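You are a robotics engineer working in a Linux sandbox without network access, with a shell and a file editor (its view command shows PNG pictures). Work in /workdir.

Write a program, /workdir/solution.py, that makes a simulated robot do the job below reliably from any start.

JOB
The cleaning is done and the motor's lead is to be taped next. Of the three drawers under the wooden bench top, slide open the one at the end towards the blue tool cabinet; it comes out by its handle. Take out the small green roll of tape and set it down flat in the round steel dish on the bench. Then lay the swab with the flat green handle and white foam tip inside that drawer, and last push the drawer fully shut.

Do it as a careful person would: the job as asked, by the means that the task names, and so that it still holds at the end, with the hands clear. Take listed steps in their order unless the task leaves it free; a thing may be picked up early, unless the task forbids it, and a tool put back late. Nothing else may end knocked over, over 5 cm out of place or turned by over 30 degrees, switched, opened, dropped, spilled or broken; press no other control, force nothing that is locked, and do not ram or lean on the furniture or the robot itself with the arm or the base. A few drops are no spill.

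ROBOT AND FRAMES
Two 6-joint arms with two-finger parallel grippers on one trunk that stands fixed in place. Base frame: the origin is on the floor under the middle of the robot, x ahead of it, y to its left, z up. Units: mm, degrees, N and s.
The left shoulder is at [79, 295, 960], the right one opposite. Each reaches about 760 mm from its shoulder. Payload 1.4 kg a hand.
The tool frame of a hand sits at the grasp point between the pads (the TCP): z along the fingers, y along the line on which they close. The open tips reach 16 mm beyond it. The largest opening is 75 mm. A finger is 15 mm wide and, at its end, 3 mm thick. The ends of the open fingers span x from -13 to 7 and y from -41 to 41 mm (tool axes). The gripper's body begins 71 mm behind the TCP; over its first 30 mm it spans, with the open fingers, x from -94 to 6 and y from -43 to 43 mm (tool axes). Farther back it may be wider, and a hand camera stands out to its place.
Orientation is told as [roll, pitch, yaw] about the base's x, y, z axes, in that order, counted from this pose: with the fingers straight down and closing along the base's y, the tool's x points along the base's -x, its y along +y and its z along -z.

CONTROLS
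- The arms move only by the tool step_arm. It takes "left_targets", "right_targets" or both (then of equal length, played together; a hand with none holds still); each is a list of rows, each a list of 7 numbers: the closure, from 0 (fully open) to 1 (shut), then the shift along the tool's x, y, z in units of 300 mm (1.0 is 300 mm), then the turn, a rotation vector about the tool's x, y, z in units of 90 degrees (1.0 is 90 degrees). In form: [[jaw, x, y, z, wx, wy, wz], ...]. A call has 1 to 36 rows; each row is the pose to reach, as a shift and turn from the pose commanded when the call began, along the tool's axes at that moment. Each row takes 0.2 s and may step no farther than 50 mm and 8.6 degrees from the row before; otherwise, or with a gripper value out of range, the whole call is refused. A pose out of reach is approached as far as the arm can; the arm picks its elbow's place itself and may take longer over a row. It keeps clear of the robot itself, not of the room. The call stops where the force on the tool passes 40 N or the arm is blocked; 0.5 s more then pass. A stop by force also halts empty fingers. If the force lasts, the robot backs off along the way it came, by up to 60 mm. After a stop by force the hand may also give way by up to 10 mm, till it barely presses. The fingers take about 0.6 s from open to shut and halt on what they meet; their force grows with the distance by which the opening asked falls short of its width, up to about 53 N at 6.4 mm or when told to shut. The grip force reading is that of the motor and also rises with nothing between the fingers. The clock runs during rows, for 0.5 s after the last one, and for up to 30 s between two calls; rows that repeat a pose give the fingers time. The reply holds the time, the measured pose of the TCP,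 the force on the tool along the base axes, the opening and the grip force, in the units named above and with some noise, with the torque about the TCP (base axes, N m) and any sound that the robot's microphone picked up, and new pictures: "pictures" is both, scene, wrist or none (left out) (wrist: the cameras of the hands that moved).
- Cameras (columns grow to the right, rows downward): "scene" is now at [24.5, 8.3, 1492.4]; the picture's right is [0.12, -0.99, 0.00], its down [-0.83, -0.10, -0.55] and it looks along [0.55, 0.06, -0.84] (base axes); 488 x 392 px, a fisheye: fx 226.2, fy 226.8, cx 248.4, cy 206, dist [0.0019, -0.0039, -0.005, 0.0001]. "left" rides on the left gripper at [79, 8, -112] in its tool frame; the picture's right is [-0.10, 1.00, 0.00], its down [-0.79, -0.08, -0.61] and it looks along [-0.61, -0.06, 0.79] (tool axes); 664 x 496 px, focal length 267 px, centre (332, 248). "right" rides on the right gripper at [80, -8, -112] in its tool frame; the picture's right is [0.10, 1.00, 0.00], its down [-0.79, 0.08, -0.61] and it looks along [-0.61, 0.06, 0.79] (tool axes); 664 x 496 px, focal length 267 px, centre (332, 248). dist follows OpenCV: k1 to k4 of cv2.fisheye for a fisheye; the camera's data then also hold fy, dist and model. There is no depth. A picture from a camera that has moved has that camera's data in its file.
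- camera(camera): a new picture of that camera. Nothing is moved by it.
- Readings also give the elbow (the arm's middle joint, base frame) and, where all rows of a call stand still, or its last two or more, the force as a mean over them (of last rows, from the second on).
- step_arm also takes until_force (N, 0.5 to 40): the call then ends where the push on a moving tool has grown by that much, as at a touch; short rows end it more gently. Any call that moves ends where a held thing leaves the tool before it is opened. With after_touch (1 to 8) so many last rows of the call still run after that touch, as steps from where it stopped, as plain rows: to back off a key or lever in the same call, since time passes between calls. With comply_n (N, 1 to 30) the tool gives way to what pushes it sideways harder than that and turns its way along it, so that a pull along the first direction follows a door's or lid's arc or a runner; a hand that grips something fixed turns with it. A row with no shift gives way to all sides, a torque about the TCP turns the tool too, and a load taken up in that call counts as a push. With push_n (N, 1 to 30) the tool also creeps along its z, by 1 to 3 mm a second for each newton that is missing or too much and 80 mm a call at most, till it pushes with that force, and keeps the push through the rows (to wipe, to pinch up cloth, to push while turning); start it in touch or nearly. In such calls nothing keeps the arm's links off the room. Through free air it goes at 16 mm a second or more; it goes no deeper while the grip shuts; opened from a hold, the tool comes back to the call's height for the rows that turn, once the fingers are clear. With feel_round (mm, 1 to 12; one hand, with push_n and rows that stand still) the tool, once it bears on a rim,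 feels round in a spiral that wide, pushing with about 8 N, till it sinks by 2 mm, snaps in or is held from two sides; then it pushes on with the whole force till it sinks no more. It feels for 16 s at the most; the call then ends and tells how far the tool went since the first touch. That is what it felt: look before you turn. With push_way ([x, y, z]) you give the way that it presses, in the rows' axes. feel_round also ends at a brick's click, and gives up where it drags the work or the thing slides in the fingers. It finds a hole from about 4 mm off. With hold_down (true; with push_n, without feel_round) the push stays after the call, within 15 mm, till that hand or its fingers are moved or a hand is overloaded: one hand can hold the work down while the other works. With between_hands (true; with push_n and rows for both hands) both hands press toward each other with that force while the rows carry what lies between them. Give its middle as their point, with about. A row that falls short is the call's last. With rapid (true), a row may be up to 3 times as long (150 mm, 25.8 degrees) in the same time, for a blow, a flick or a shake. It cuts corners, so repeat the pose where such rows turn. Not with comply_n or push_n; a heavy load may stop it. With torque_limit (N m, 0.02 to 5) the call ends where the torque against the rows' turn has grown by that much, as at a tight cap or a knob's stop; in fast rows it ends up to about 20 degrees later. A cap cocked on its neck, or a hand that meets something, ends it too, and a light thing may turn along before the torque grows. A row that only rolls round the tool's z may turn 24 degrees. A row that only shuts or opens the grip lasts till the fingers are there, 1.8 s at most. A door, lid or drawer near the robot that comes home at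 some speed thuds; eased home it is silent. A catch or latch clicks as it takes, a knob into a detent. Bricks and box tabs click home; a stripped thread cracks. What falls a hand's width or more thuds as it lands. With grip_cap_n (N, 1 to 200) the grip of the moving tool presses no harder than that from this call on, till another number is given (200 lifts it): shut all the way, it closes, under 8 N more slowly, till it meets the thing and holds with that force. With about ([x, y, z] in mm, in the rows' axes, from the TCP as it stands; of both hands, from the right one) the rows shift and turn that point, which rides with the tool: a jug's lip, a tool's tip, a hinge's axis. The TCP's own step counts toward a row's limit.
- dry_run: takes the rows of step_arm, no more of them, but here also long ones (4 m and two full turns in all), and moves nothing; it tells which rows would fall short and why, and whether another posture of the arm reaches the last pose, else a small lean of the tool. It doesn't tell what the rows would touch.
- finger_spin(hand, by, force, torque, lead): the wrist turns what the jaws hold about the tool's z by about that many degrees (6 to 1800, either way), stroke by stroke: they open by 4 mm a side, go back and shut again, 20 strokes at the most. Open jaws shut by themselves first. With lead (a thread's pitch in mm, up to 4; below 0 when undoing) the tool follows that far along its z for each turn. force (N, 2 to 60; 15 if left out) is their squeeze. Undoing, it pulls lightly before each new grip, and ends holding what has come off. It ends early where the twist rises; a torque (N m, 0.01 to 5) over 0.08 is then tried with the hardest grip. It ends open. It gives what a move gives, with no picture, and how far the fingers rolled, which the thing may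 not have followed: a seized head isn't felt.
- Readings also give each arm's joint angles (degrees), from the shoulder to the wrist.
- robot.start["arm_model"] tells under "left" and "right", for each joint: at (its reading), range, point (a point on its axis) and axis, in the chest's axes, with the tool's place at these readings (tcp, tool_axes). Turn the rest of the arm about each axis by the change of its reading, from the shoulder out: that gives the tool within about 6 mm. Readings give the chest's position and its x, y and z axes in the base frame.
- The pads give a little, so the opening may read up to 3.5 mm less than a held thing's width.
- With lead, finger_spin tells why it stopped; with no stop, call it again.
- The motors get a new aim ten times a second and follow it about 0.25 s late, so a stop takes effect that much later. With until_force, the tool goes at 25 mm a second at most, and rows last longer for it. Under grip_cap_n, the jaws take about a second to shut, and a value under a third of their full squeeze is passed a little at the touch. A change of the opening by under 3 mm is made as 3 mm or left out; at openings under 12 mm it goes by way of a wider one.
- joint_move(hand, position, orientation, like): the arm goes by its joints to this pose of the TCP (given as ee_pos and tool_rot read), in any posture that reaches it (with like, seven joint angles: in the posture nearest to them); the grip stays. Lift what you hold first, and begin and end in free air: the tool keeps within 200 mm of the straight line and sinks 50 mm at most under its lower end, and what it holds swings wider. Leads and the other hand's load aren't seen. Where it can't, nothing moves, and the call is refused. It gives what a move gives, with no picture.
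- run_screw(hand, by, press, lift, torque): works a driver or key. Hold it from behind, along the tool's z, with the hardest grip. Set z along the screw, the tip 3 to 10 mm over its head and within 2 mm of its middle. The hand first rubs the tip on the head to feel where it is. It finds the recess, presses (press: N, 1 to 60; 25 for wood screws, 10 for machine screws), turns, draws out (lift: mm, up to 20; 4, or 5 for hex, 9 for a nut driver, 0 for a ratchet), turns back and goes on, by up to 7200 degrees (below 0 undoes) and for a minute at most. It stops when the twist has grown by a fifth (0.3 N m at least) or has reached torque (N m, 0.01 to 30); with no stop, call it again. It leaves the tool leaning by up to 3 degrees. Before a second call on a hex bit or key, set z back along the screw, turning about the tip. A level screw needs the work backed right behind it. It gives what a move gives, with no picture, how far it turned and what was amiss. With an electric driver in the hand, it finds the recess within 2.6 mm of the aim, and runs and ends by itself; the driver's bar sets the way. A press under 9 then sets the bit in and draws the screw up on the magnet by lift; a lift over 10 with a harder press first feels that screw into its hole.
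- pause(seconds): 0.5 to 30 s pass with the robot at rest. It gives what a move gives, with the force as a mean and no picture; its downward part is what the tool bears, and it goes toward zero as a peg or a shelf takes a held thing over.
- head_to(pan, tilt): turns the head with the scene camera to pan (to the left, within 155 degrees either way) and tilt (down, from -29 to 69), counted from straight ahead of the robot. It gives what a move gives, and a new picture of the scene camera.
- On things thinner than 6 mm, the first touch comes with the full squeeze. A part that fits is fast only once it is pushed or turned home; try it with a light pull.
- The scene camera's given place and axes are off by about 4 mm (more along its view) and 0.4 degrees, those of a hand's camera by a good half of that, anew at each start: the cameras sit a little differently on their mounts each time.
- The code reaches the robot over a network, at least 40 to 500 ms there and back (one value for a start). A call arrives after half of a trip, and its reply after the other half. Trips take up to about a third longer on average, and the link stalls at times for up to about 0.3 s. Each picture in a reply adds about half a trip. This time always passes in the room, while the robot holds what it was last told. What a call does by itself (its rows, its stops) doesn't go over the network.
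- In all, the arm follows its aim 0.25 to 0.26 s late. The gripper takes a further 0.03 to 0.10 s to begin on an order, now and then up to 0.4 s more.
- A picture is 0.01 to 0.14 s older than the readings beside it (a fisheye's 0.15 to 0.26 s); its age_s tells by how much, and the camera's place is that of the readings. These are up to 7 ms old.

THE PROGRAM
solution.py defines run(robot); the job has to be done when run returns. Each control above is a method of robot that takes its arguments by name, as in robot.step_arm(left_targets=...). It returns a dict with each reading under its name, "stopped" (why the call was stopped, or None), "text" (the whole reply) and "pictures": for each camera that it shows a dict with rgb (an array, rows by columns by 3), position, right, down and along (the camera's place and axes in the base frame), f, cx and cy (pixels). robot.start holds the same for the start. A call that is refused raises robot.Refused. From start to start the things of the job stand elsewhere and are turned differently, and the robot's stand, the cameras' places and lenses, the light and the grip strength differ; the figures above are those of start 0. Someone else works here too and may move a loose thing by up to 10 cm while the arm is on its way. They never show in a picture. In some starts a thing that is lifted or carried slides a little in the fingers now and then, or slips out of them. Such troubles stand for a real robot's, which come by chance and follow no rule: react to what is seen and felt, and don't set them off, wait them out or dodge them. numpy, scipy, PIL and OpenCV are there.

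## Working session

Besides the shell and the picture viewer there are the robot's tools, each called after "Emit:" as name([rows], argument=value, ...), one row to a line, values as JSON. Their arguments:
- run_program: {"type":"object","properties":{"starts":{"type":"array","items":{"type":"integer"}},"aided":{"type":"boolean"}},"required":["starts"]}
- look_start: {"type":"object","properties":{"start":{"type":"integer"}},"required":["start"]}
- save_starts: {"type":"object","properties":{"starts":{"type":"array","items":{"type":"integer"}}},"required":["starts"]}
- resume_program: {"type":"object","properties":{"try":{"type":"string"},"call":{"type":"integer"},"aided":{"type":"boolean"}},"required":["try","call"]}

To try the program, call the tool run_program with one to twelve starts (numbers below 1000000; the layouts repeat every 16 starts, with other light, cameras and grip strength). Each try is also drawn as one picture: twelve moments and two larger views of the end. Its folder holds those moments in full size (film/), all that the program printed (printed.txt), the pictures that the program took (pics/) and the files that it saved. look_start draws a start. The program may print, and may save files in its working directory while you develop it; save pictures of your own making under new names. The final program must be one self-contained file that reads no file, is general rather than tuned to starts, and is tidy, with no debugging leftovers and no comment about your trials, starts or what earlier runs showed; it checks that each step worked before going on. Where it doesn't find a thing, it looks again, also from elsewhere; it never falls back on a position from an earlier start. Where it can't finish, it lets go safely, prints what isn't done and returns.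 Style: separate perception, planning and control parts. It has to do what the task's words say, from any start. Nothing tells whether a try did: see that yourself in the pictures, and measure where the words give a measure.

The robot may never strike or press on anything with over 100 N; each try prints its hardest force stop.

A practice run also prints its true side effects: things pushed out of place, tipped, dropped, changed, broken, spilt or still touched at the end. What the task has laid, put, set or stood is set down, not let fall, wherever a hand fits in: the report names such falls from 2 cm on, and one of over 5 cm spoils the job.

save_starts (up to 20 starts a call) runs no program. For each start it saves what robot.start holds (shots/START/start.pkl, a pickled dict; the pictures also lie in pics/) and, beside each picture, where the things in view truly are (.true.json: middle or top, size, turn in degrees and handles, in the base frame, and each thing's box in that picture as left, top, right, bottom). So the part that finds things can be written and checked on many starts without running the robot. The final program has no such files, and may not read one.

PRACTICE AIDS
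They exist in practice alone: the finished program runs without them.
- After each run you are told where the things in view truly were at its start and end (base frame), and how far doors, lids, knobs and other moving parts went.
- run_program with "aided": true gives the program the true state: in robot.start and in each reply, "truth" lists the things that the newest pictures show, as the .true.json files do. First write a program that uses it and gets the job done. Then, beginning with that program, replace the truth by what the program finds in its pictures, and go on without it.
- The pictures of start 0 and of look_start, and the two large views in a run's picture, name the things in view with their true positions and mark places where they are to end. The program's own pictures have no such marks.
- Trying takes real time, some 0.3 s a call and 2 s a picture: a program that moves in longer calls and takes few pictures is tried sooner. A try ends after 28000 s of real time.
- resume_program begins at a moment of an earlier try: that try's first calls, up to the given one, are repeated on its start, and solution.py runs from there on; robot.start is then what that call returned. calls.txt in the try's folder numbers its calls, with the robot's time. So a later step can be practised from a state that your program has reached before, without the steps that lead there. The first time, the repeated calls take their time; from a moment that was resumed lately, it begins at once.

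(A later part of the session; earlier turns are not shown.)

```bash
cd /workdir; sed -n 60,400p src/30_plan.py
```

```text
    def furniture_distance(self, points, working=False):
        """Distance to the bench and its drawers. What works may touch the handle and the surfaces."""
        sink = 39.0 if working else 0.0
        local = self.bench.to_bench(points)
        left, right = self.bench.span
        front = DRAWER_FRONT - self.opened
        back = BENCH_EDGE + BENCH_DEPTH
        boxes = [([left, BENCH_EDGE, BENCH_UNDERSIDE], [right, back, BENCH_TOP - sink]),
                 ([left + 20, DRAWER_FRONT, 0], [right - 20, back, BENCH_UNDERSIDE]),
                 ([left, BENCH_CLEAR_DEPTH, 0], [right, back, 1300])]
        bars = [(-self.bench.end * DRAWER_PITCH * k, 0.0) for k in (1, 2)]
        bars += [] if working else [(0.0, -self.opened)]
        boxes += [([u - HANDLE_HALF - 6, v - 6, HANDLE_Z - 6],
                   [u + HANDLE_HALF + 6, v + DRAWER_FRONT, HANDLE_Z + 6]) for u, v in bars]
        if self.opened > 0:
            outer, inner, low = DRAWER_HALF, DRAWER_INNER_HALF, DRAWER_BOTTOM
            boxes += [([-outer, front, low], [outer, front + DRAWER_PANEL, DRAWER_RIM]),
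                      ([-outer, front, low], [-inner, DRAWER_FRONT, DRAWER_RIM]),
                      ([inner, front, low], [outer, DRAWER_FRONT, DRAWER_RIM]),
                      ([-outer, front, low], [outer, DRAWER_FRONT, DRAWER_FLOOR - sink])]
        return np.min([box_distance(local, *box) for box in boxes], 0)

    def things_distance(self, points):
        distance = np.full(points.shape[:-1], np.inf)
        for patch in self.clutter:
            distance = np.minimum(distance, patch.distance(points))
        if self.dish is not None:
            rise = np.clip((points[..., 2] - BENCH_TOP) / DISH_HEIGHT, 0, 1)
            wall = DISH_FLOOR_RADIUS + rise * (DISH_RADIUS - DISH_FLOOR_RADIUS)
            distance = np.minimum(distance, column_distance(
                np.abs(radial_distance(points, self.dish) - wall) - 1,
                points[..., 2] - BENCH_TOP - DISH_HEIGHT))
        return distance

    def robot_distance(self, side, points):
        """Distance to the trunk and to the other arm."""
        other = SIDES[side == "left"]
        distances = [box_distance(points, *PLATE),
                     radial_distance(points, MAST_AT) - MAST_RADIUS,
                     column_distance(radial_distance(points, (0, 0)) - STAND_RADIUS,
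                                     points[..., 2] - PLATE[0][2])]
        distances += [column_distance(radial_distance(points, base) - 50.0,
                                      np.abs(points[..., 2] - 930.0) - 70.0)
                      for base in SHOULDER.values()]
        centres, radii = body_balls(other, self.postures[other])
        large = radii > 4.0
        centres, radii = centres[large], np.maximum(radii[large], 20.0)
        squares = ((points**2).sum(-1)[..., None] - 2 * points @ centres.T + (centres**2).sum(-1))
        distances.append((np.sqrt(np.maximum(squares, 0)) - radii - 10.0).min(-1))
        return np.min(distances, 0)

    def unseen_distance(self, side, points):
        """Distance to the rest of the room: away from the bench, an arm stays drawn in."""
        left, right = self.bench.span
        in_work_place = -box_distance(self.bench.to_bench(points), [left - 200, -650, 0],
                                      [right + 200, BENCH_DEPTH, 2500])
        return np.maximum(in_work_place, TUCKED_RADIUS - radial_distance(points, SHOULDER[side]))

    def clearances(self, side, postures, opening=FULL_OPENING, load=None, working=False):
        """Least distances of the arm, of the fingers and of a held thing to anything else."""
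        joints, positions, axes = arm_frames(side, postures)
        links, link_radii = arm_balls(joints)
        hand, hand_radii = place_balls(hand_balls(side), positions, axes)
        body = np.concatenate([links[:, 3:], hand], 1)
        body_radii = np.concatenate([link_radii[3:], hand_radii])
        far, far_radii = body[:, 10:], body_radii[10:]
        to_upper_arm = (np.linalg.norm(far[:, :, None] - links[:, None, :6], axis=-1)
                        - far_radii[:, None] - link_radii[:6]).min((1, 2))

        def least(points, radii, may_touch):
            distance = np.minimum(self.robot_distance(side, points), self.things_distance(points))
            if self.bench is not None:
                distance = np.min([distance, self.furniture_distance(points, may_touch),
                                   self.unseen_distance(side, points)], 0)
            return (distance - radii).min(1)

        arm = np.minimum(least(body, body_radii, False), to_upper_arm)
        fingers = least(*place_balls(finger_balls(opening), positions, axes), working)
        held = np.full(len(arm), np.inf)
        if load is not None:
            held = least(*place_balls(load, positions, axes), working)
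        return arm, fingers, held


@dataclass(frozen=True)
class Router:
    """Finds clear ways for one arm."""
    world: World
    side: str
    opening: float = FULL_OPENING
    load: np.ndarray = None
    margin: float = 32.0

    def clearance(self, postures):
        return np.min(self.world.clearances(self.side, postures, self.opening, self.load), 0)

    @staticmethod
    def between(start, end):
        count = int(np.abs(end - start).max() / 2.0) + 2
        return np.linspace(start, end, count)

    def is_clear(self, path, ends):
        """Whether a path keeps the margin; next to its ends it may be as tight as they are."""
        needed = np.full(len(path), self.margin)
        for posture, room in ends:
            away = np.abs(path - posture).max(1)
            needed = np.minimum(needed, room - 3.0 + 0.5 * away)
        return bool(np.all(self.clearance(path) >= needed))

    def straight(self, poses):
        """Postures along straight lines through poses, or None where one is out of reach."""
        parts = []
        for start, end in zip(poses, poses[1:]):
            distance, angle = start.gap(end)
            count = int(max(distance / 10.0, angle / 2.0)) + 2
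            postures, room = solve_postures(self.side, *start.towards(end, np.linspace(0, 1, count)))
            tightest = room[1:-1].min(initial=np.inf)
            if tightest < min(6.0, *room[[0, -1]]) - 0.5 or np.abs(np.diff(postures, axis=0)).max() > 20:
                return None
            parts.append(postures)
        return np.vstack(parts)

    def direct(self, start, goal, ends):
        """A clear path that is straight for the tool or for the joints, perhaps higher up, or None."""
        first, last = pose_at(self.side, start), pose_at(self.side, goal)
        level = max(first.position[2], last.position[2])
        for lift in (None, 0.0, 50.0, 120.0):
            raised = [] if lift is None else [
                pose.shifted(UP * (level + lift - pose.position[2])) for pose in (first, last)]
            if all(room_at(self.side, pose) > 6.0 for pose in raised):
                path = self.straight([first, *raised, last])
                if path is not None and self.is_clear(path, ends):
                    return path
            stops = [bounded(posture_for(self.side, pose), 32.0) for pose in raised]
            corners = bounded([start, *stops, goal])
            path = np.vstack([self.between(a, b) for a, b in zip(corners, corners[1:])])
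            if self.is_clear(path, ends):
                return path
        return None

    def route(self, start, goal):
        """A clear path of postures: direct, by way of a tucked posture, or on a detour."""
        ends = [(posture, self.clearance(posture)[0]) for posture in (start, goal)]
        for stops in ([], [tucked(goal[0])], [tucked(start[0])]):
            corners = [start, *stops, goal]
            legs = [self.direct(a, b, ends) for a, b in zip(corners, corners[1:])]
            if all(leg is not None for leg in legs):
                return np.vstack(legs)
        return self.detour(start, goal, ends)

    def detour(self, start, goal, ends):
        """Grows a tree from each end until they meet, then cuts the corners."""
        random = np.random.default_rng(0)
        low = np.maximum(np.minimum(start, goal) - 50, POSTURE_MIN + 4)
        high = np.minimum(np.maximum(start, goal) + 50, POSTURE_MAX - 4)
        low[2] = max(low[2], 25.0)
        trees = [[[start]], [[goal]]]

        def nearest(tree, posture):
            return min(tree, key=lambda branch: np.linalg.norm(branch[-1] - posture))

        def joins(a, b):
            return self.is_clear(self.between(a, b), ends)

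        for count in range(900):
            grown, other = trees[count % 2], trees[1 - count % 2]
            aim = random.uniform(low, high)
            branch = nearest(grown, aim)
            step = branch[-1] + unit(aim - branch[-1]) * random.uniform(8.0, 45.0)
            step = bounded(np.clip(step, low, high))
            if not joins(branch[-1], step):
                continue
            grown.append(branch + [step])
            opposite = nearest(other, step)
            if joins(step, opposite[-1]):
                corners = branch + [step] + opposite[::-1]
                return self.shortened(corners[::-1] if count % 2 else corners, joins, random)
        return None

    def shortened(self, corners, joins, random):
        path = np.vstack([self.between(a, b) for a, b in zip(corners, corners[1:])])
        for _ in range(60):
            i, j = np.sort(random.integers(0, len(path), 2))
            if j - i > 2 and joins(path[i], path[j]):
                path = np.vstack([path[:i], self.between(path[i], path[j]), path[j + 1:]])
        return path


# ======================================================================================
# Planning: the drawer
# ======================================================================================

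HANDLE_OPENING, HANDLE_DEPTH, HANDLE_BACK_OFF, HANDLE_LOOK = 44.0, 4.0, 40.0, 70.0
TRAVELS, FULL_TRAVEL = (310.0, 290.0, 270.0, 250.0, 230.0), 328.0


def look_distance(opened):
    """How far from the handle a hand looks at it; an open drawer leaves less room."""
    return np.interp(opened, (0.0, 200.0), (HANDLE_LOOK, HANDLE_BACK_OFF))


@dataclass(frozen=True)
class Stroke:
    """A grip on the handle, told for the shut drawer, and how far out it is to leave the drawer."""
    side: str
    shut: Pose
    goal: float

    def pose(self, bench, opened):
        return self.shut.shifted(-opened * bench.inward)


def stroke_scores(world, side, positions, axes, goal):
    """The least room and clearance of grips on the handle, as they come, slide and leave."""
    stops = [(opened, 0.0) for opened in np.linspace(world.opened, goal, 5)]
    stops += [(opened, look_distance(opened)) for opened in (world.opened, goal)]
    score = np.full(len(axes), np.inf)
    for opened, back in stops:
        moved = positions - opened * world.bench.inward - back * axes[:, :, 2]
        postures, room = solve_postures(side, moved, axes)
        live = (room > 5.0) & (score > 0)
        score[~live] = -1.0
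        if live.any():
            arm, fingers, _ = replace(world, opened=opened).clearances(
                side, postures[live], HANDLE_OPENING, working=True)
            score[live] = np.min([score[live], room[live], arm - 14.0, 5.0 * fingers], 0)
    return score


def clears_stand(bench, opened):
    front = np.linspace(-1, 1, 9)[:, None] * [DRAWER_HALF, 0, 0] + [0, DRAWER_FRONT - opened, 0]
    return radial_distance(bench.to_base(front), (0, 0)).min() > STAND_RADIUS + 40


def plan_stroke(world, goals):
    """A grip on the handle that goes with the drawer to one of the goals, the farther the better."""
    bench = world.bench
    tilt, roll, swing = combinations(range(35, 80, 5), (-90, 90), range(-50, 51, 10))
    axes = tool_axes(bench.heading, tilt) @ turn("z", roll) @ turn("y", swing)
    positions = bench.handle(0.0) + HANDLE_DEPTH * axes[:, :, 2]
    along_bar = axes @ CAMERA_AXIS @ bench.axes[:, 0]
    flaws = (0.1 * np.abs(swing) + 0.3 * np.abs(tilt - 60) + 20.0 * along_bar**2
             + world.mishap_costs(positions, axes))
    best = (-np.inf, None)
    for side, goal in product(SIDES, (goal for goal in goals if clears_stand(bench, goal))):
        score = stroke_scores(world, side, positions, axes, goal)
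        beyond = positions + (18.0 - min(world.opened, goal)) * bench.inward - 12.0 * UP
        spare = solve_postures(side, beyond, axes)[1]
        merit = (np.minimum(score, 20.0) + (1.5 if goal else 3.0) * np.minimum(spare, 5.0)
                 + 0.25 * abs(goal - world.opened) - flaws)
        merit = np.where(score > 0, merit, -np.inf)
        index = merit.argmax()
        if merit[index] > best[0]:
            best = merit[index], Stroke(side, Pose(positions[index], axes[index]), goal)
    if best[1] is None:
        raise Setback("no arm can slide the drawer")
    return best[1]


# ======================================================================================
# Planning: taking things and setting them down
# ======================================================================================
# The tool comes straight down on a place, with its fingers closing on a level line. A
# thing keeps its angle to the tool, so it is set down at about the tilt it was taken at.

TILTS = np.arange(-30.0, 66.0, 5.0)
HEADINGS = np.arange(0.0, 360.0, 15.0)
STRAIGHT_RISE, HOVERS = 35.0, (70.0, 90.0, 110.0, 130.0)
REACH_BANDS = (0.0, 400.0, 480.0, 540.0, 590.0, 630.0, 680.0)
RELEASE_GAP = 7.0      # by which the fingers part to let go
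REST_COST, AWKWARD_COST = 12.0, 60.0


def tightness(room, ample):
    """A cost that sets in below an ample room and grows ever faster towards none."""
    return 18.0 * np.maximum(1 - room / ample, 0)**2


def share_in_sight(world, marks, positions, axes, least, most):
    """How much of the marks a hand's camera sees, past the drawer's walls and between two angles."""
    camera = (positions + axes @ CAMERA_AT)[:, None]
    sight_lines = marks - camera
    local = sight_lines @ axes
    angle = np.degrees(np.arctan2(-local[..., 0], local[..., 2]))
    at_rim = np.clip((DRAWER_RIM - camera[..., 2]) / np.minimum(sight_lines[..., 2], -1.0), 0, 1)
    u, v, z = np.moveaxis(world.bench.to_bench(camera + at_rim[..., None] * sight_lines), -1, 0)
    past_walls = ((np.abs(u) < DRAWER_INNER_HALF - 4.0) & (v < BENCH_EDGE)
                  & (v > DRAWER_FRONT + DRAWER_PANEL + 4.0 - world.opened))
    return ((angle > least) & (angle < most) & (past_walls | (z > BENCH_TOP))).mean(1)


@dataclass(frozen=True)
class Station:
    """Where an arm takes a thing or sets it down, and the shifts to its first and last look before."""
    side: str
    tool: Pose
    tilt: float
    place: np.ndarray
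    hover: np.ndarray
    peek: np.ndarray
    is_goal: bool
    cost: float         # of all that is still to come for the thing


class Stations:
    """The cost of working at each of some places and headings, by arm, place and tilt."""

    def __init__(self, world, thing, places, headings, costs=0.0, margin=None, landmark=None, banks=0.0):
        """With a margin, which is wanted round the thing, they are its goal; else it is taken there."""
        self.world, self.thing, self.margin = world, thing, margin
        self.is_goal = margin is not None
        self.marks = landmark if self.is_goal else thing.marks
        self.opening = thing.width + RELEASE_GAP if self.is_goal else thing.opening
        self.places = np.broadcast_to(places, (len(headings), 3))
        self.headings = headings
        self.axes = tool_axes(headings[:, None], TILTS, np.reshape(banks, (-1, 1)))
        self.positions = self.places[:, None] - self.axes @ thing.gripped_at
        surface = self.places[:, 2:] - thing.rest
        self.positions[..., 2] += np.maximum(surface + 1.0 - self.lowest(finger_balls(self.opening)), 0)
        shortfall = np.maximum(surface + 2.0 - self.lowest(hand_balls("left")), 0)
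        self.positions[..., 2] += shortfall
        self.cost, self.hover = map(np.array, zip(*(self.rate(side) for side in SIDES)))
        self.cost += np.reshape(costs, (-1, 1)) + 0.06 * shortfall**2
        self.cost += world.mishap_costs(self.positions, self.axes)
        self.cost[:, (TILTS < thing.least_tilt) | (shortfall > (30.0 if self.is_goal else 2.0))] = np.inf

    def lowest(self, balls):
        return (self.axes[..., 2, :] @ balls[:, :3].T - balls[:, 3]).min(-1) + self.positions[..., 2]

    def rise(self, indices, height):
        """Shifts from tool poses to above them; on the bench top the hand also draws back."""
        on_top = self.places[indices // len(TILTS), 2:] > BENCH_TOP
        ahead = self.axes.reshape(-1, 3, 3)[indices, :, 2] * [1, 1, 0]
        return height * UP - 0.7 * max(height - STRAIGHT_RISE, 0) * on_top * ahead

    def rate(self, side):
        """For one arm, the cost of each tool pose and the least height above it that is clear."""
        positions, axes = self.positions.reshape(-1, 3), self.axes.reshape(-1, 3, 3)
        postures, room = solve_postures(side, positions, axes)
        cost = (tightness(room, 24.0) + 0.06 * np.abs(np.tile(TILTS, len(self.places)))
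```

```bash
cd /workdir; cat src/60_job.py
```

```text
# ======================================================================================
# The job
# ======================================================================================

AJAR = 40.0
SEEN_GAP = 2.5      # the most that a shut drawer may seem to stand out
FELT_GAP = 7.0      # the same if it was also felt to shut


@dataclass(frozen=True)
class Grip:
    """A thing in a hand: its pose in the tool frame, and where and how it was taken."""
    thing: Thing
    hold: Pose
    station: Station
    shift: np.ndarray
    skew: np.ndarray

    @property
    def balls(self):
        return np.c_[self.hold.place(self.thing.balls[:, :3]), self.thing.balls[:, 3]]


class Job:
    """What is known of the room, and the steps of the job."""

    def __init__(self, robot):
        self.robot = robot
        self.troubles = (Setback, robot.Refused, ValueError)    # the last: no data to fit or choose from
        self.arms = {side: Arm(robot, side) for side in SIDES}
        self.camera_errors = {side: camera_error(robot.start["pictures"][side], arm.pose)
                              for side, arm in self.arms.items()}
        dbg("CAMERAS", self.camera_errors)
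        self.cast = np.zeros(3)
        self.head_shift = np.zeros(3)   # by which what the head sees is corrected
        self.bench = None
        self.opened = 0.0
        self.clutter = ()           # that of the bench top comes first, then that of the drawer
        self.decoys = []            # places of what looked like the tape while the drawer was shut
        self.dish = None
        self.mishaps = ()
        self.grip = None
        self.tried = []             # places at which a thing was sought in vain
        self.lost_at = []           # where the hand was when a thing slipped out of it
        self.lies_badly = False     # a close look showed the tape in the dish, but not flat
        self.home_push = 15.0       # grows with each try to shut the drawer
        self.shut_sight = None      # the stroke of the hand that saw the drawer shut, and what it saw

    # ---------------------------------------------------------------- moving about

    @property
    def world(self):
        return World({side: arm.posture for side, arm in self.arms.items()}, self.bench, self.opened,
                     self.clutter, self.dish, self.mishaps)

    def go(self, arm, posture):
        """Moves an arm to a posture on a clear way, with what it holds."""
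        load = self.grip.balls if self.grip and arm.is_loaded else None
        opening = max(arm.opening, arm.opening_asked)
        for margin in (32.0, 16.0):
            path = Router(self.world, arm.side, opening, load, margin).route(arm.posture, posture)
            if path is not None:
                return arm.travel(path)
        raise Setback(f"the {arm.side} arm has no clear way")

    def park(self, azimuth=130.0):
        """Draws both arms in and aside, out of the head's view."""
        for arm in self.arms.values():
            arm.back_out()
        for side, arm in self.arms.items():
            if np.abs(arm.posture - parked(side, azimuth)).max() > 6.0:
                self.go(arm, parked(side, azimuth))

    def insist(self, step, tries):
        """Repeats a step until it tells that its aim is met."""
        reason = "the step does not come to an end"
        for _ in range(tries):
            try:
                if step():
                    return
            except self.troubles as trouble:
                reason = str(trouble)
        raise Setback(reason)

    def withdraw(self):
        """Sets down what a hand still holds and draws the arms in, as far as that can be done."""
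        with suppress(*self.troubles):
            if self.holder():
                self.put_back(self.holder())
        with suppress(*self.troubles):
            if self.holder():
                self.lower_and_release(self.holder(), self.holder().pose.shifted(-150.0 * UP), 150.0)
        with suppress(*self.troubles):
            self.park()

    # ---------------------------------------------------------------- looking

    def head_picture(self, pan, tilt):
        return self.robot.head_to(pan=float(pan), tilt=float(tilt))["pictures"]["scene"]

    def head_view(self, picture):
        return scene_view(picture, self.cast, self.world.postures, self.head_shift)

    def hand_picture(self, arm):
        picture = arm.picture()
        error = arm.pose.axes @ self.camera_errors[arm.side]
        return {**picture, "position": picture["position"] - error}

    def hand_view(self, arm):
        return hand_view(self.hand_picture(arm), arm.pose, arm.opening)

    def survey(self):
        """Finds the bench, and at which of its ends the blue cabinet stands."""
        views = []
        for azimuth, pans in ((130.0, (0, 75, -75)), (60.0, (150, -150)), (95.0, (-40, 40, 115, -115))):
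            self.park(azimuth)
            pictures = [self.head_picture(pan, 45) for pan in pans]
            self.cast = self.cast if views else colour_cast(pictures)
            views += [self.head_view(picture) for picture in pictures]
            bench = find_bench(views)
            cabinet = bench and find_cabinet(views, bench)
            if cabinet is not None:
                self.bench = sharpen_bench(views, bench_towards(bench, cabinet))
                self.clutter = (bench_clutter(views, self.bench),)
                likenesses = find_likenesses(TAPE, views, self.bench, strictness=0.6)
                self.decoys = [pose.position for pose in likenesses]
                dbg("DECOYS", self.decoys)
                return True
        raise Setback("the bench or the blue cabinet is not to be seen")

    def vantage_views(self):
        """Views of the work place: from the head, with the arms here and there, then from the hands."""
        pan = heading_of(self.bench.to_base([-50.0 * self.bench.end, 60.0, 0.0]))
        for azimuth, aside in ((130.0, 0.0), (130.0, 35.0), (130.0, -35.0), (90.0, 0.0)):
            self.park(azimuth)
            yield self.head_view(self.head_picture(pan + aside, 55))
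        places = self.bench.to_base([[0.0, 130.0 - self.opened, DRAWER_FLOOR], [0.0, 200.0, BENCH_TOP],
                                     [-250.0 * self.bench.end, 200.0, BENCH_TOP]])
        for place in [*self.lost_at, *places]:
            self.park()
            lookout = plan_lookout(self.world, place)
            if lookout:
                arm = self.arms[lookout[0]]
                self.go(arm, lookout[1])
                yield self.hand_view(arm).hide_horizon()

    def locate(self, thing):
        """Finds a thing and the dish anew, with all that lies around them."""
        def tries_at(pose):
            return sum(radial_distance(pose.position, place) < 30.0 for place in self.tried)

        views, found, dish = [], [], None
        for view in self.vantage_views():
            views.append(view)
            if len(views) == 1:
                self.opened = find_opening(view, self.bench, self.opened) or self.opened
                dbg("OPENED", self.opened)
            dish = dish or find_dish([view], self.bench)
            self.dish = dish.position if dish else self.dish
            decoys = self.decoys if thing is TAPE else [self.dish]
            found += find_thing(thing, view, self.bench, self.opened, decoys)
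            if min(map(tries_at, found), default=2) < 2 and (dish or thing is not TAPE):
                break
        if not found or self.dish is None:
            raise Setback(f"the {'dish' if found else thing.name} is not to be seen")
        pose = min(found, key=tries_at)
        patches = (bench_clutter(views, self.bench).without([self.dish], DISH_RADIUS + 36.0),
                   *drawer_clutter(views, self.bench, self.opened))
        self.clutter = tuple(patch.without(pose.place(thing.balls[:, :3]), 26.0) for patch in patches)
        return pose

    def is_in_place(self, thing, pose):
        if thing is TAPE:
            return radial_distance(pose.position, self.dish) < TAPE_RADIUS and not self.lies_badly
        return pose.position[2] < DRAWER_RIM

    # ---------------------------------------------------------------- the drawer

    def sight_handle(self, stroke):
        """Brings a hand before the handle; tells by how much that lies off for this hand."""
        arm = self.arms[stroke.side]
        look = stroke.pose(self.bench, self.opened).backed(look_distance(self.opened))
        self.park()
        arm.opening_asked = FULL_OPENING
        self.go(arm, posture_for(arm.side, look))
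        arm.reach(look, within=4.0, height_within=8.0)
        handle = Pose(self.bench.handle(self.opened), self.bench.axes)
        seen = sight(self.hand_view(arm), arm.pose, front_outline, Sighting(handle), spin=1.0)
        if seen is None:
            raise Setback("the drawer's handle is not where it should be")
        dbg("HANDLE", (seen.pose.position - handle.position) @ self.bench.axes, rotation_vector(seen.skew))
        return seen.pose.position - handle.position

    def grip_handle(self, stroke):
        """Sights the handle, feels its way onto it and grips it."""
        arm, shift = self.arms[stroke.side], self.sight_handle(stroke)
        self.shut_sight = self.shut_sight or (stroke, shift)
        aim = stroke.pose(self.bench, self.opened).shifted(shift)
        arm.opening_asked = HANDLE_OPENING
        arm.reach(aim.backed(HANDLE_BACK_OFF), within=2.5)
        arm.way_out = [aim.backed(HANDLE_BACK_OFF)]
        arm.reach(aim.backed(20.0), within=4.0)
        for force in (16.0, 20.0, 24.0):
            if (aim.position - arm.pose.position) @ aim.axes[:, 2] > 1.0:
                arm.press(arm.lead(aim.backed(-3.0)), force)
        arm.set_opening(0.0)
        return arm

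    def slide_drawer(self, stroke):
        """Slides the drawer by its handle to the stroke's goal; tells whether it was felt to shut.

        An arm that would be stretched at home leaves the last of the way to another grip."""
        self.mishaps += (stroke.shut,)
        arm, inward = self.grip_handle(stroke), self.bench.inward
        home, felt_shut = arm.pose.shifted(self.opened * inward), False
        try:
            brisk = np.clip(stroke.goal, min(self.opened, AJAR), max(self.opened, *TRAVELS))
            self.drag(arm, home.shifted(-brisk * inward))
            if stroke.goal == FULL_TRAVEL:
                arm.press(arm.command.shifted(-36.0 * inward), 18.0, 1.4)
            elif not stroke.goal and (self.opened < 2 * AJAR or room_at(arm.side, home) > 8.0):
                felt_shut = self.ease_home(arm, home)
        finally:
            self.opened = max((home.position - arm.pose.position) @ inward, 0.0)
            if felt_shut:       # a light push keeps the opening fingers from drawing it out again
                arm.press(arm.pose.shifted(12.0 * inward), 30.0, 1.4)
            else:
                arm.ease_off()
            arm.set_opening(HANDLE_OPENING)
            arm.way_out = [arm.pose.backed(HANDLE_BACK_OFF).shifted(4.0 * UP)]
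        return felt_shut

    def drag(self, arm, goal):
        """Takes the gripped drawer along, checking that it follows."""
        for _ in range(5):
            if not arm.grips(2 * HANDLE_RADIUS):
                raise Setback("the fingers do not hold the drawer's handle")
            left = (goal.position - arm.pose.position) @ self.bench.inward
            if abs(left) < 8.0:
                return
            stop = goal.shifted((np.clip(left, -110, 110) - left) * self.bench.inward)
            arm.slide(arm.lead(stop), 15.0)
        if abs(left) > 50.0:
            raise Setback("the drawer sticks")

    def ease_home(self, arm, home):
        """Presses on slowly, harder each time; tells whether the drawer stands firm, about at home."""
        inward, least = self.bench.inward, self.home_push
        self.home_push = min(least + 4.0, 23.0)
        for force in np.minimum(least + 3.0 * np.arange(6), 29.0):
            before = arm.pose
            is_firm = arm.press(arm.command.shifted(50.0 * inward), float(force), 1.4)
            gained, left = np.diff([before.position, arm.pose.position, home.position], axis=0) @ inward
            if force > least and gained < 1.0 and left < 10.0:
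                return is_firm
        return False

    def open_drawer(self):
        """Pulls the drawer out. Where head and hand differ about its place, it is taken between."""
        self.move_drawer(plan_stroke(self.world, TRAVELS))
        stroke, shift = self.shut_sight
        self.head_shift = shift * [0.6, 0.6, 0.0]
        self.bench = replace(self.bench, origin=self.bench.origin + self.head_shift)
        self.shut_sight = stroke, shift - self.head_shift
        return True

    def move_drawer(self, stroke):
        dbg("STROKE", stroke.side, stroke.goal)
        self.clutter = self.clutter[:1]
        self.slide_drawer(stroke)
        self.mishaps = self.mishaps[:-1]

    def shut_drawer(self):
        """Pushes the drawer in; tells whether it is shut, as seen from where it was first seen shut."""
        self.park()
        self.clutter = self.clutter[:1]
        felt_shut = self.slide_drawer(plan_stroke(self.world, [0.0, self.opened / 2]))
        if self.opened > 25.0:
            raise Setback("the drawer is still ajar")
        self.opened = 0.0
        stroke, shift = self.shut_sight
        self.opened = max((shift - self.sight_handle(stroke)) @ self.bench.inward, 0.0)
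        dbg("SHUT", self.opened, felt_shut)
        if self.opened > (FELT_GAP if felt_shut else SEEN_GAP):
            raise Setback("the drawer is still ajar")
        return True

    # ---------------------------------------------------------------- the loose things

    def holder(self):
        """The arm that holds a thing, or None."""
        arm = self.grip and self.arms[self.grip.station.side]
        return arm if arm and arm.is_loaded else None

    def check_hold(self):
        if not self.holder():
            raise Setback(f"the {self.grip.thing.name} slipped out of the fingers")

    def bring(self, thing):
        """Moves a thing one leg towards its place; tells whether it is seen to lie there."""
        if not self.holder():
            if self.grip:
                hand = self.arms[self.grip.station.side].pose
                self.lost_at = [np.append(hand.position[:2], BENCH_TOP)]
            self.grip = None
            pose = self.locate(thing)
            dbg("LOCATED", thing.name, pose.position, heading_of(pose.axes[:, 0]), self.dish)
            if self.is_in_place(thing, pose):
                return True
            self.park()
            station = Itinerary(self.world, thing).taking(pose)
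            stroke = plan_access(self.world, thing, pose, station)
            if stroke:
                self.move_drawer(stroke)
                return False
            self.tried.append(pose.position)
            if station is None:
                raise Setback(f"no arm can take the {thing.name} to its place")
            self.take(thing, pose, station)
        arm = self.holder()
        arm.back_out()
        held = thing if thing.is_round else replace(thing, gripped_at=self.grip.hold.position)
        station = Itinerary(self.world, held).setting(arm.side, self.grip.station.tilt)
        if station is None:
            self.mishaps += (self.grip.station.tool,)
            self.put_back(arm)
            raise Setback(f"the {arm.side} arm cannot bring the {thing.name} to its place")
        dbg("PUT", station)
        if station.is_goal and thing is TAPE:
            return self.set_in_dish(arm, station)
        self.set_down(arm, station)
        return False

    def sight_thing(self, arm, thing, expected, doubt):
        """A close look at a thing, which may lie flat or lean on something."""
        view = self.hand_view(arm)
        for lean in (0.0, 14.0):
            seen = sight(view, arm.pose, thing.outline, expected, doubt, thing.spin, lean)
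            if seen and seen.pose.position[2] > expected.pose.position[2] - 22.0:
                dbg("SEEN", thing.name, seen.pose.position, heading_of(seen.pose.axes[:, 0]), rotation_vector(seen.skew))
                return seen
        raise Setback(f"the {thing.name} is not where it was")

    def take(self, thing, pose, station):
        """Sights a thing from above, comes down on it and grips it."""
        dbg("TAKE", station)
        arm = self.arms[station.side]
        arm.opening_asked = thing.opening
        self.go(arm, first_look(self.world, station, thing, pose))
        self.mishaps += (station.tool,)
        seen = self.sight_thing(arm, thing, Sighting(pose), 1.0)
        aim, self.tried = taking_pose(station, pose, seen), []
        arm.reach(hovering(station, aim), within=8.0, height_within=20.0)
        arm.way_out = [hovering(station, aim)]
        for _ in range(4):
            arm.reach(aim.shifted(station.peek), within=2.0, height_within=6.0)
            seen = self.sight_thing(arm, thing, seen, 0.6)
            aim = taking_pose(station, pose, seen)
            if radial_distance(aim.position + station.peek, arm.pose.position) < 5.0:
                break
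        above = aim.shifted(thing.headroom * UP)
        arm.reach(above, within=5.0, height_within=10.0)
        arm.way_out = [hovering(station, aim), above]
        short = arm.lower(aim, beyond=10.0, near=thing.headroom)
        spot = (station.place - pose.position) @ pose.axes
        offset = seen.as_seen_from(arm.pose).relative_to(arm.pose).place(spot)
        dbg("OFFSET", short, offset)
        if abs(offset[1]) > (thing.opening - thing.width) / 2 + 3.0 or (short or 0.0) > thing.rest + 3.0:
            raise Setback(f"the fingers came down beside the {thing.name}")
        if arm.is_borne:
            arm.ease_off()
        arm.set_opening(0.0)
        if not arm.grips(thing.width, thing.widest):
            arm.set_opening(thing.opening)
            raise Setback(f"the fingers missed the {thing.name}")
        lying = straightened(pose, station)
        tool = Pose(station.place - station.tool.axes @ (offset * [1, 0, 1]), station.tool.axes)
        self.grip = Grip(thing, lying.relative_to(tool), replace(station, place=lying.position),
                         seen.pose.position - pose.position, seen.skew)
        self.mishaps, self.lost_at, self.lies_badly = self.mishaps[:-1], [], False

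    def carry(self, arm, pose):
        self.check_hold()
        self.go(arm, posture_for(arm.side, pose))
        self.check_hold()
        arm.way_out = [arm.pose]

    def put_back(self, arm):
        arm.back_out()
        self.set_down(arm, self.grip.station)

    def set_down(self, arm, station):
        """Sets the held thing down; near where it was taken, the hand is read as much amiss as there."""
        grip = self.grip
        near = np.linalg.norm(station.place - grip.station.place) < 200.0
        shift, skew = (grip.shift, grip.skew) if near else (np.zeros(3), np.eye(3))
        aim = setting_pose(station, grip.thing, grip.hold, shift, skew)
        self.carry(arm, hovering(station, aim))
        self.mishaps += (station.tool,)
        arm.reach(within_reach(arm.side, aim.shifted(STRAIGHT_RISE * UP)), within=4.0, height_within=8.0)
        arm.way_out.append(arm.pose)
        self.lower_and_release(arm, aim, 30.0)
        self.mishaps = self.mishaps[:-1]

    def lower_and_release(self, arm, aim, doubt):
        """Lowers the held thing until it is borne, which has to be about at the aim, and lets go."""
        self.check_hold()
        short = arm.lower(aim, beyond=doubt + 10.0)
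        dbg("LOWERED", short)
        if short is None or short > doubt:
            raise Setback(f"the {self.grip.thing.name} did not come to rest at its place")
        arm.ease_off()
        arm.set_opening(max(self.grip.thing.width, arm.opening) + RELEASE_GAP + 4.0)
        self.grip = None
        arm.back_out()

    def sight_dish(self, arm, expected):
        """The dish, or None; the same picture tells how the tape now sits in the hand."""
        picture, tool = self.hand_picture(arm), arm.pose
        hold = sight_held(hand_view(picture, tool, arm.opening), tool, tape_outline, self.grip.hold)
        self.grip = replace(self.grip, hold=hold or self.grip.hold)
        load = self.grip.hold.place(TAPE_SOLID)
        seen = search_dish(hand_view(picture, tool, arm.opening, load), tool, expected)
        dbg("DISH", hold and (hold.position, rotation_vector(tool.axes @ hold.axes)), seen and (seen.pose.position, rotation_vector(seen.skew)))
        return seen

    def follow_dish(self, seen):
        """Takes up where the dish has been moved to."""
        def from_head():
            return find_dish([self.head_view(self.head_picture(heading_of(self.dish), 50))], self.bench)

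        dish = seen.pose if seen else from_head()
        if dish is None:
            self.park()
            dish = from_head()
        if dish is None:
            raise Setback("the dish is not where it was")
        self.dish = np.append(dish.position[:2], BENCH_TOP)

    def set_in_dish(self, arm, station):
        """Sets the tape in the dish, unless that has moved; tells whether it is seen to lie there."""
        seen = Sighting(Pose(self.dish, np.eye(3)))

        def aim():
            return setting_pose(station, TAPE, self.grip.hold, seen.pose.position - self.dish, seen.skew)

        self.carry(arm, hovering(station, aim()))
        self.mishaps += (station.tool,)
        for look in range(5):
            seen = self.sight_dish(arm, seen)
            if seen is None or radial_distance(seen.pose.position, self.dish) > 40.0:
                arm.back_out()
                self.follow_dish(seen)
                return False
            above = above_dish(station, aim())
            if look and radial_distance(above.position, arm.pose.position) < 6.0:
                break
            arm.reach(above, within=2.5, height_within=6.0)
        arm.way_out = [hovering(station, aim()), arm.pose]
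        self.lower_and_release(arm, aim(), 14.0)
        verdict = tape_in_dish(self.hand_view(arm), arm.pose, seen)
        self.lies_badly = verdict is False
        return bool(verdict)


def run(robot):
    job = Job(robot)
    steps = [("find the drawer", job.survey, 2),
             ("open the drawer", job.open_drawer, 4),
             ("set the tape in the dish", lambda: job.bring(TAPE), 12),
             ("lay the swab in the drawer", lambda: job.bring(SWAB), 12),
             ("shut the drawer", job.shut_drawer, 8)]
    try:
        while steps:
            job.insist(*steps[0][1:])
            steps.pop(0)
        outcome = "Done: the tape is in the dish, and the swab is in the shut drawer."
    except Setback as setback:
        outcome = f"Gave up because {setback}. Not done: {'; '.join(step[0] for step in steps)}."
    job.withdraw()
    print(outcome)
```

```bash
cd /workdir; cat src/50_control.py; cat /tmp/t44.txt | wc -l
```

```text
# ======================================================================================
# Control
# ======================================================================================
# The joints are soft and stick: each comes to rest short of its command, by an amount
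# that depends on which way it was turning. Commands therefore lead the aim.

LEAD_FORWARD = np.array([0.3, 0.55, 0.45, 0.4, 0.25, 0.3])
LEAD_BACKWARD = np.array([0.3, 0.9, 1.0, 0.4, 0.25, 0.3])
LEAD_AGAINST_SAG = np.array([0.0, -0.9, -1.0, 0.0, 0.0, 0.0])
GRIP_FORCE = 30.0
MOST_ROWS = 36


class Arm:
    """One arm: turns poses into rows and keeps track of what it was told and where it is."""

    def __init__(self, robot, side):
        self.robot, self.side = robot, side
        self.reply = robot.start
        self.command = self.pose
        self.command_is_known = False
        self.opening_asked = FULL_OPENING
        self.way_out = []       # poses through which it leaves the tight place it is in

    def reading(self, name):
        return self.reply[f"{self.side}_{name}"]

    @property
    def pose(self):
        angles = Rotation.from_euler("xyz", self.reading("tool_rot"), degrees=True)
        return Pose(np.array(self.reading("ee_pos")), angles.as_matrix() @ FINGERS_DOWN)

    @property
    def posture(self):
        return posture_for(self.side, self.pose)

    @property
    def opening(self):
        return self.reading("opening")

    @property
    def is_loaded(self):
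        return self.opening_asked == 0 and self.opening > 4.0

    def grips(self, width, widest=None):
        return self.is_loaded and width - 6.0 < self.opening < (widest or width) + 4.0

    @property
    def is_borne(self):
        return self.reading("wrist_force")[2] > 9.0

    def rows(self, poses):
        closure = float(np.clip(1 - self.opening_asked / FULL_OPENING, 0, 1))
        back = self.command.axes.T
        return [[closure, *map(float, back @ (pose.position - self.command.position) / 300.0),
                 *map(float, rotation_vector(back @ pose.axes) / 90.0)] for pose in poses]

    def send(self, poses, **options):
        """One call through these poses; tells whether it was stopped on the way."""
        self.reply = self.robot.step_arm(**{f"{self.side}_targets": self.rows(poses)},
                                         pictures="none", **options)
        if "out of reach" in self.reply["text"]:
            self.command_is_known = False
            if self.pose.gap(poses[-1])[0] > 25.0:
                self.command = self.pose
                raise Setback(f"the {self.side} arm does not reach")
        if "left the tool" in (self.reply["stopped"] or ""):
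            self.opening_asked = max(self.opening, 20.0)
        if self.reply["stopped"]:
            self.command, self.command_is_known = self.pose, False
            return True
        self.command = poses[-1]
        return False

    def follow(self, poses):
        """Goes through poses, a row each, in as few calls as may be."""
        while poses:
            count = min(MOST_ROWS, len(poses))
            while count > 1 and max(self.command.gap(pose)[1] for pose in poses[:count]) > 150:
                count -= 1
            if self.send(poses[:count]):
                nearly_there = self.pose.gap(poses[count - 1])[0] < 20.0
                if not (nearly_there and "blocked" in self.reply["stopped"]):
                    raise Setback(f"the {self.side} arm was stopped on its way")
            poses = poses[count:]

    def line_to(self, goal, step):
        """Rows on the straight way; shoulder and elbow turn slowly, or a stretched arm would swing."""
        distance, angle = self.command.gap(goal)
        bend = np.abs(posture_for(self.side, goal) - posture_for(self.side, self.command))[1:3].max()
        count = int(max(distance / step, angle / 6.0, bend / 1.5)) + 1
        return list(map(Pose, *self.command.towards(goal, np.arange(1, count + 1) / count)))

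    def slide(self, goal, step=20.0):
        self.follow(self.line_to(goal, step))

    def press(self, goal, force, step=3.0):
        """Goes slowly towards a goal, as far as it reaches; tells whether the force stopped it."""
        def is_reached(pose):
            posture = posture_for(self.side, pose)
            return np.abs(posture - bounded(posture)).max() < 1.0

        poses = list(takewhile(is_reached, self.line_to(goal, step)))[:MOST_ROWS]
        return bool(poses) and self.send(poses, until_force=force)

    def travel(self, path, step=36.0):
        """Follows a path of postures, rather above than below it, starting and ending gently."""
        self.settle_command()
        path = np.vstack([posture_for(self.side, self.command), bounded(path[1:] + LEAD_AGAINST_SAG)])
        _, positions, axes = arm_frames(self.side, path)
        shifts = np.linalg.norm(np.diff(positions, axis=0), axis=1) / step
        turns = np.linalg.norm(rotation_vector(np.swapaxes(axes[:-1], 1, 2) @ axes[1:]), axis=1)
        swings = np.abs(np.diff(path, axis=0)).max(1)
        progress = np.append(0, np.cumsum(np.max([shifts, turns / 7.5, swings / 9.0], 0) + 1e-9))
        paces = np.r_[0.4, 0.8, np.ones(max(int(progress[-1]) - 2, 0)), 0.8, 0.6, 0.4, 0.25, 0.1]
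        marks = np.cumsum(paces) / paces.sum() * progress[-1]
        rows = np.stack([np.interp(marks, progress, joint) for joint in path.T], 1)
        _, positions, axes = arm_frames(self.side, rows)
        self.follow(list(map(Pose, positions, axes)))

    def settle_command(self):
        """In free air, tells the arm a pose outright if its command is in doubt or far off."""
        distance, angle = self.pose.gap(self.command)
        if not self.command_is_known or distance > 22.0 or angle > 3.5:
            pose, self.command_is_known = self.pose, True
            with suppress(self.robot.Refused):
                self.reply = self.robot.joint_move(
                    hand=self.side, position=self.reading("ee_pos"),
                    orientation=self.reading("tool_rot"), like=self.reading("joint angles"))
                self.command = pose

    def lead(self, goal):
        """The command that brings each joint to where it is at the goal."""
        aim, now = posture_for(self.side, goal), self.posture
        commanded = posture_for(self.side, self.command)
        sense = np.sign(aim - now)
        least = np.where(sense > 0, LEAD_FORWARD, LEAD_BACKWARD)
        push = sense * np.clip(sense * (commanded - now), least, 2.5 * least)
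        return pose_at(self.side, bounded(np.where(np.abs(aim - now) > 0.08, aim + push, commanded)))

    def reach(self, goal, within=1.5, height_within=4.0, step=15.0):
        """Goes straight to a pose nearby and corrects until the arm reads it."""
        for _ in range(4):
            miss = goal.position - self.pose.position
            is_aligned = self.pose.gap(goal)[1] < 2.5
            if is_aligned and np.hypot(*miss[:2]) < within and abs(miss[2]) < height_within:
                return
            self.slide(self.lead(goal), step)

    def lower(self, goal, beyond, near=12.0, step=7.0):
        """Goes down to a goal and a little beyond, in steps once it is near, until it is held up.

        Returns how far before the goal that was, or None if it met nothing."""
        def short():
            return self.pose.position[2] - goal.position[2]

        stalls = 0
        while stalls < 2:
            before = short()
            if before < -beyond:
                return None
            advance = max(step, before - near) + 0.6 * step * stalls
            if self.send(self.line_to(self.lead(goal.shifted((before - advance) * UP)), 10.0)):
                break
            stalls = stalls + 1 + self.is_borne if before - short() < 0.25 * step else 0
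        return short()

    def ease_off(self):
        """Takes the press off what the hand bears on."""
        self.slide(self.pose)

    def picture(self):
        """A picture from the hand, once the soft joints have come to rest."""
        self.reply = self.robot.pause(seconds=1.2)
        return self.robot.camera(camera=self.side)["pictures"][self.side]

    def set_opening(self, opening):
        self.opening_asked = opening
        self.send([self.command] * 3, grip_cap_n=GRIP_FORCE)

    def back_out(self):
        while self.way_out:
            self.slide(self.lead(self.way_out.pop()), 15.0)
591
```

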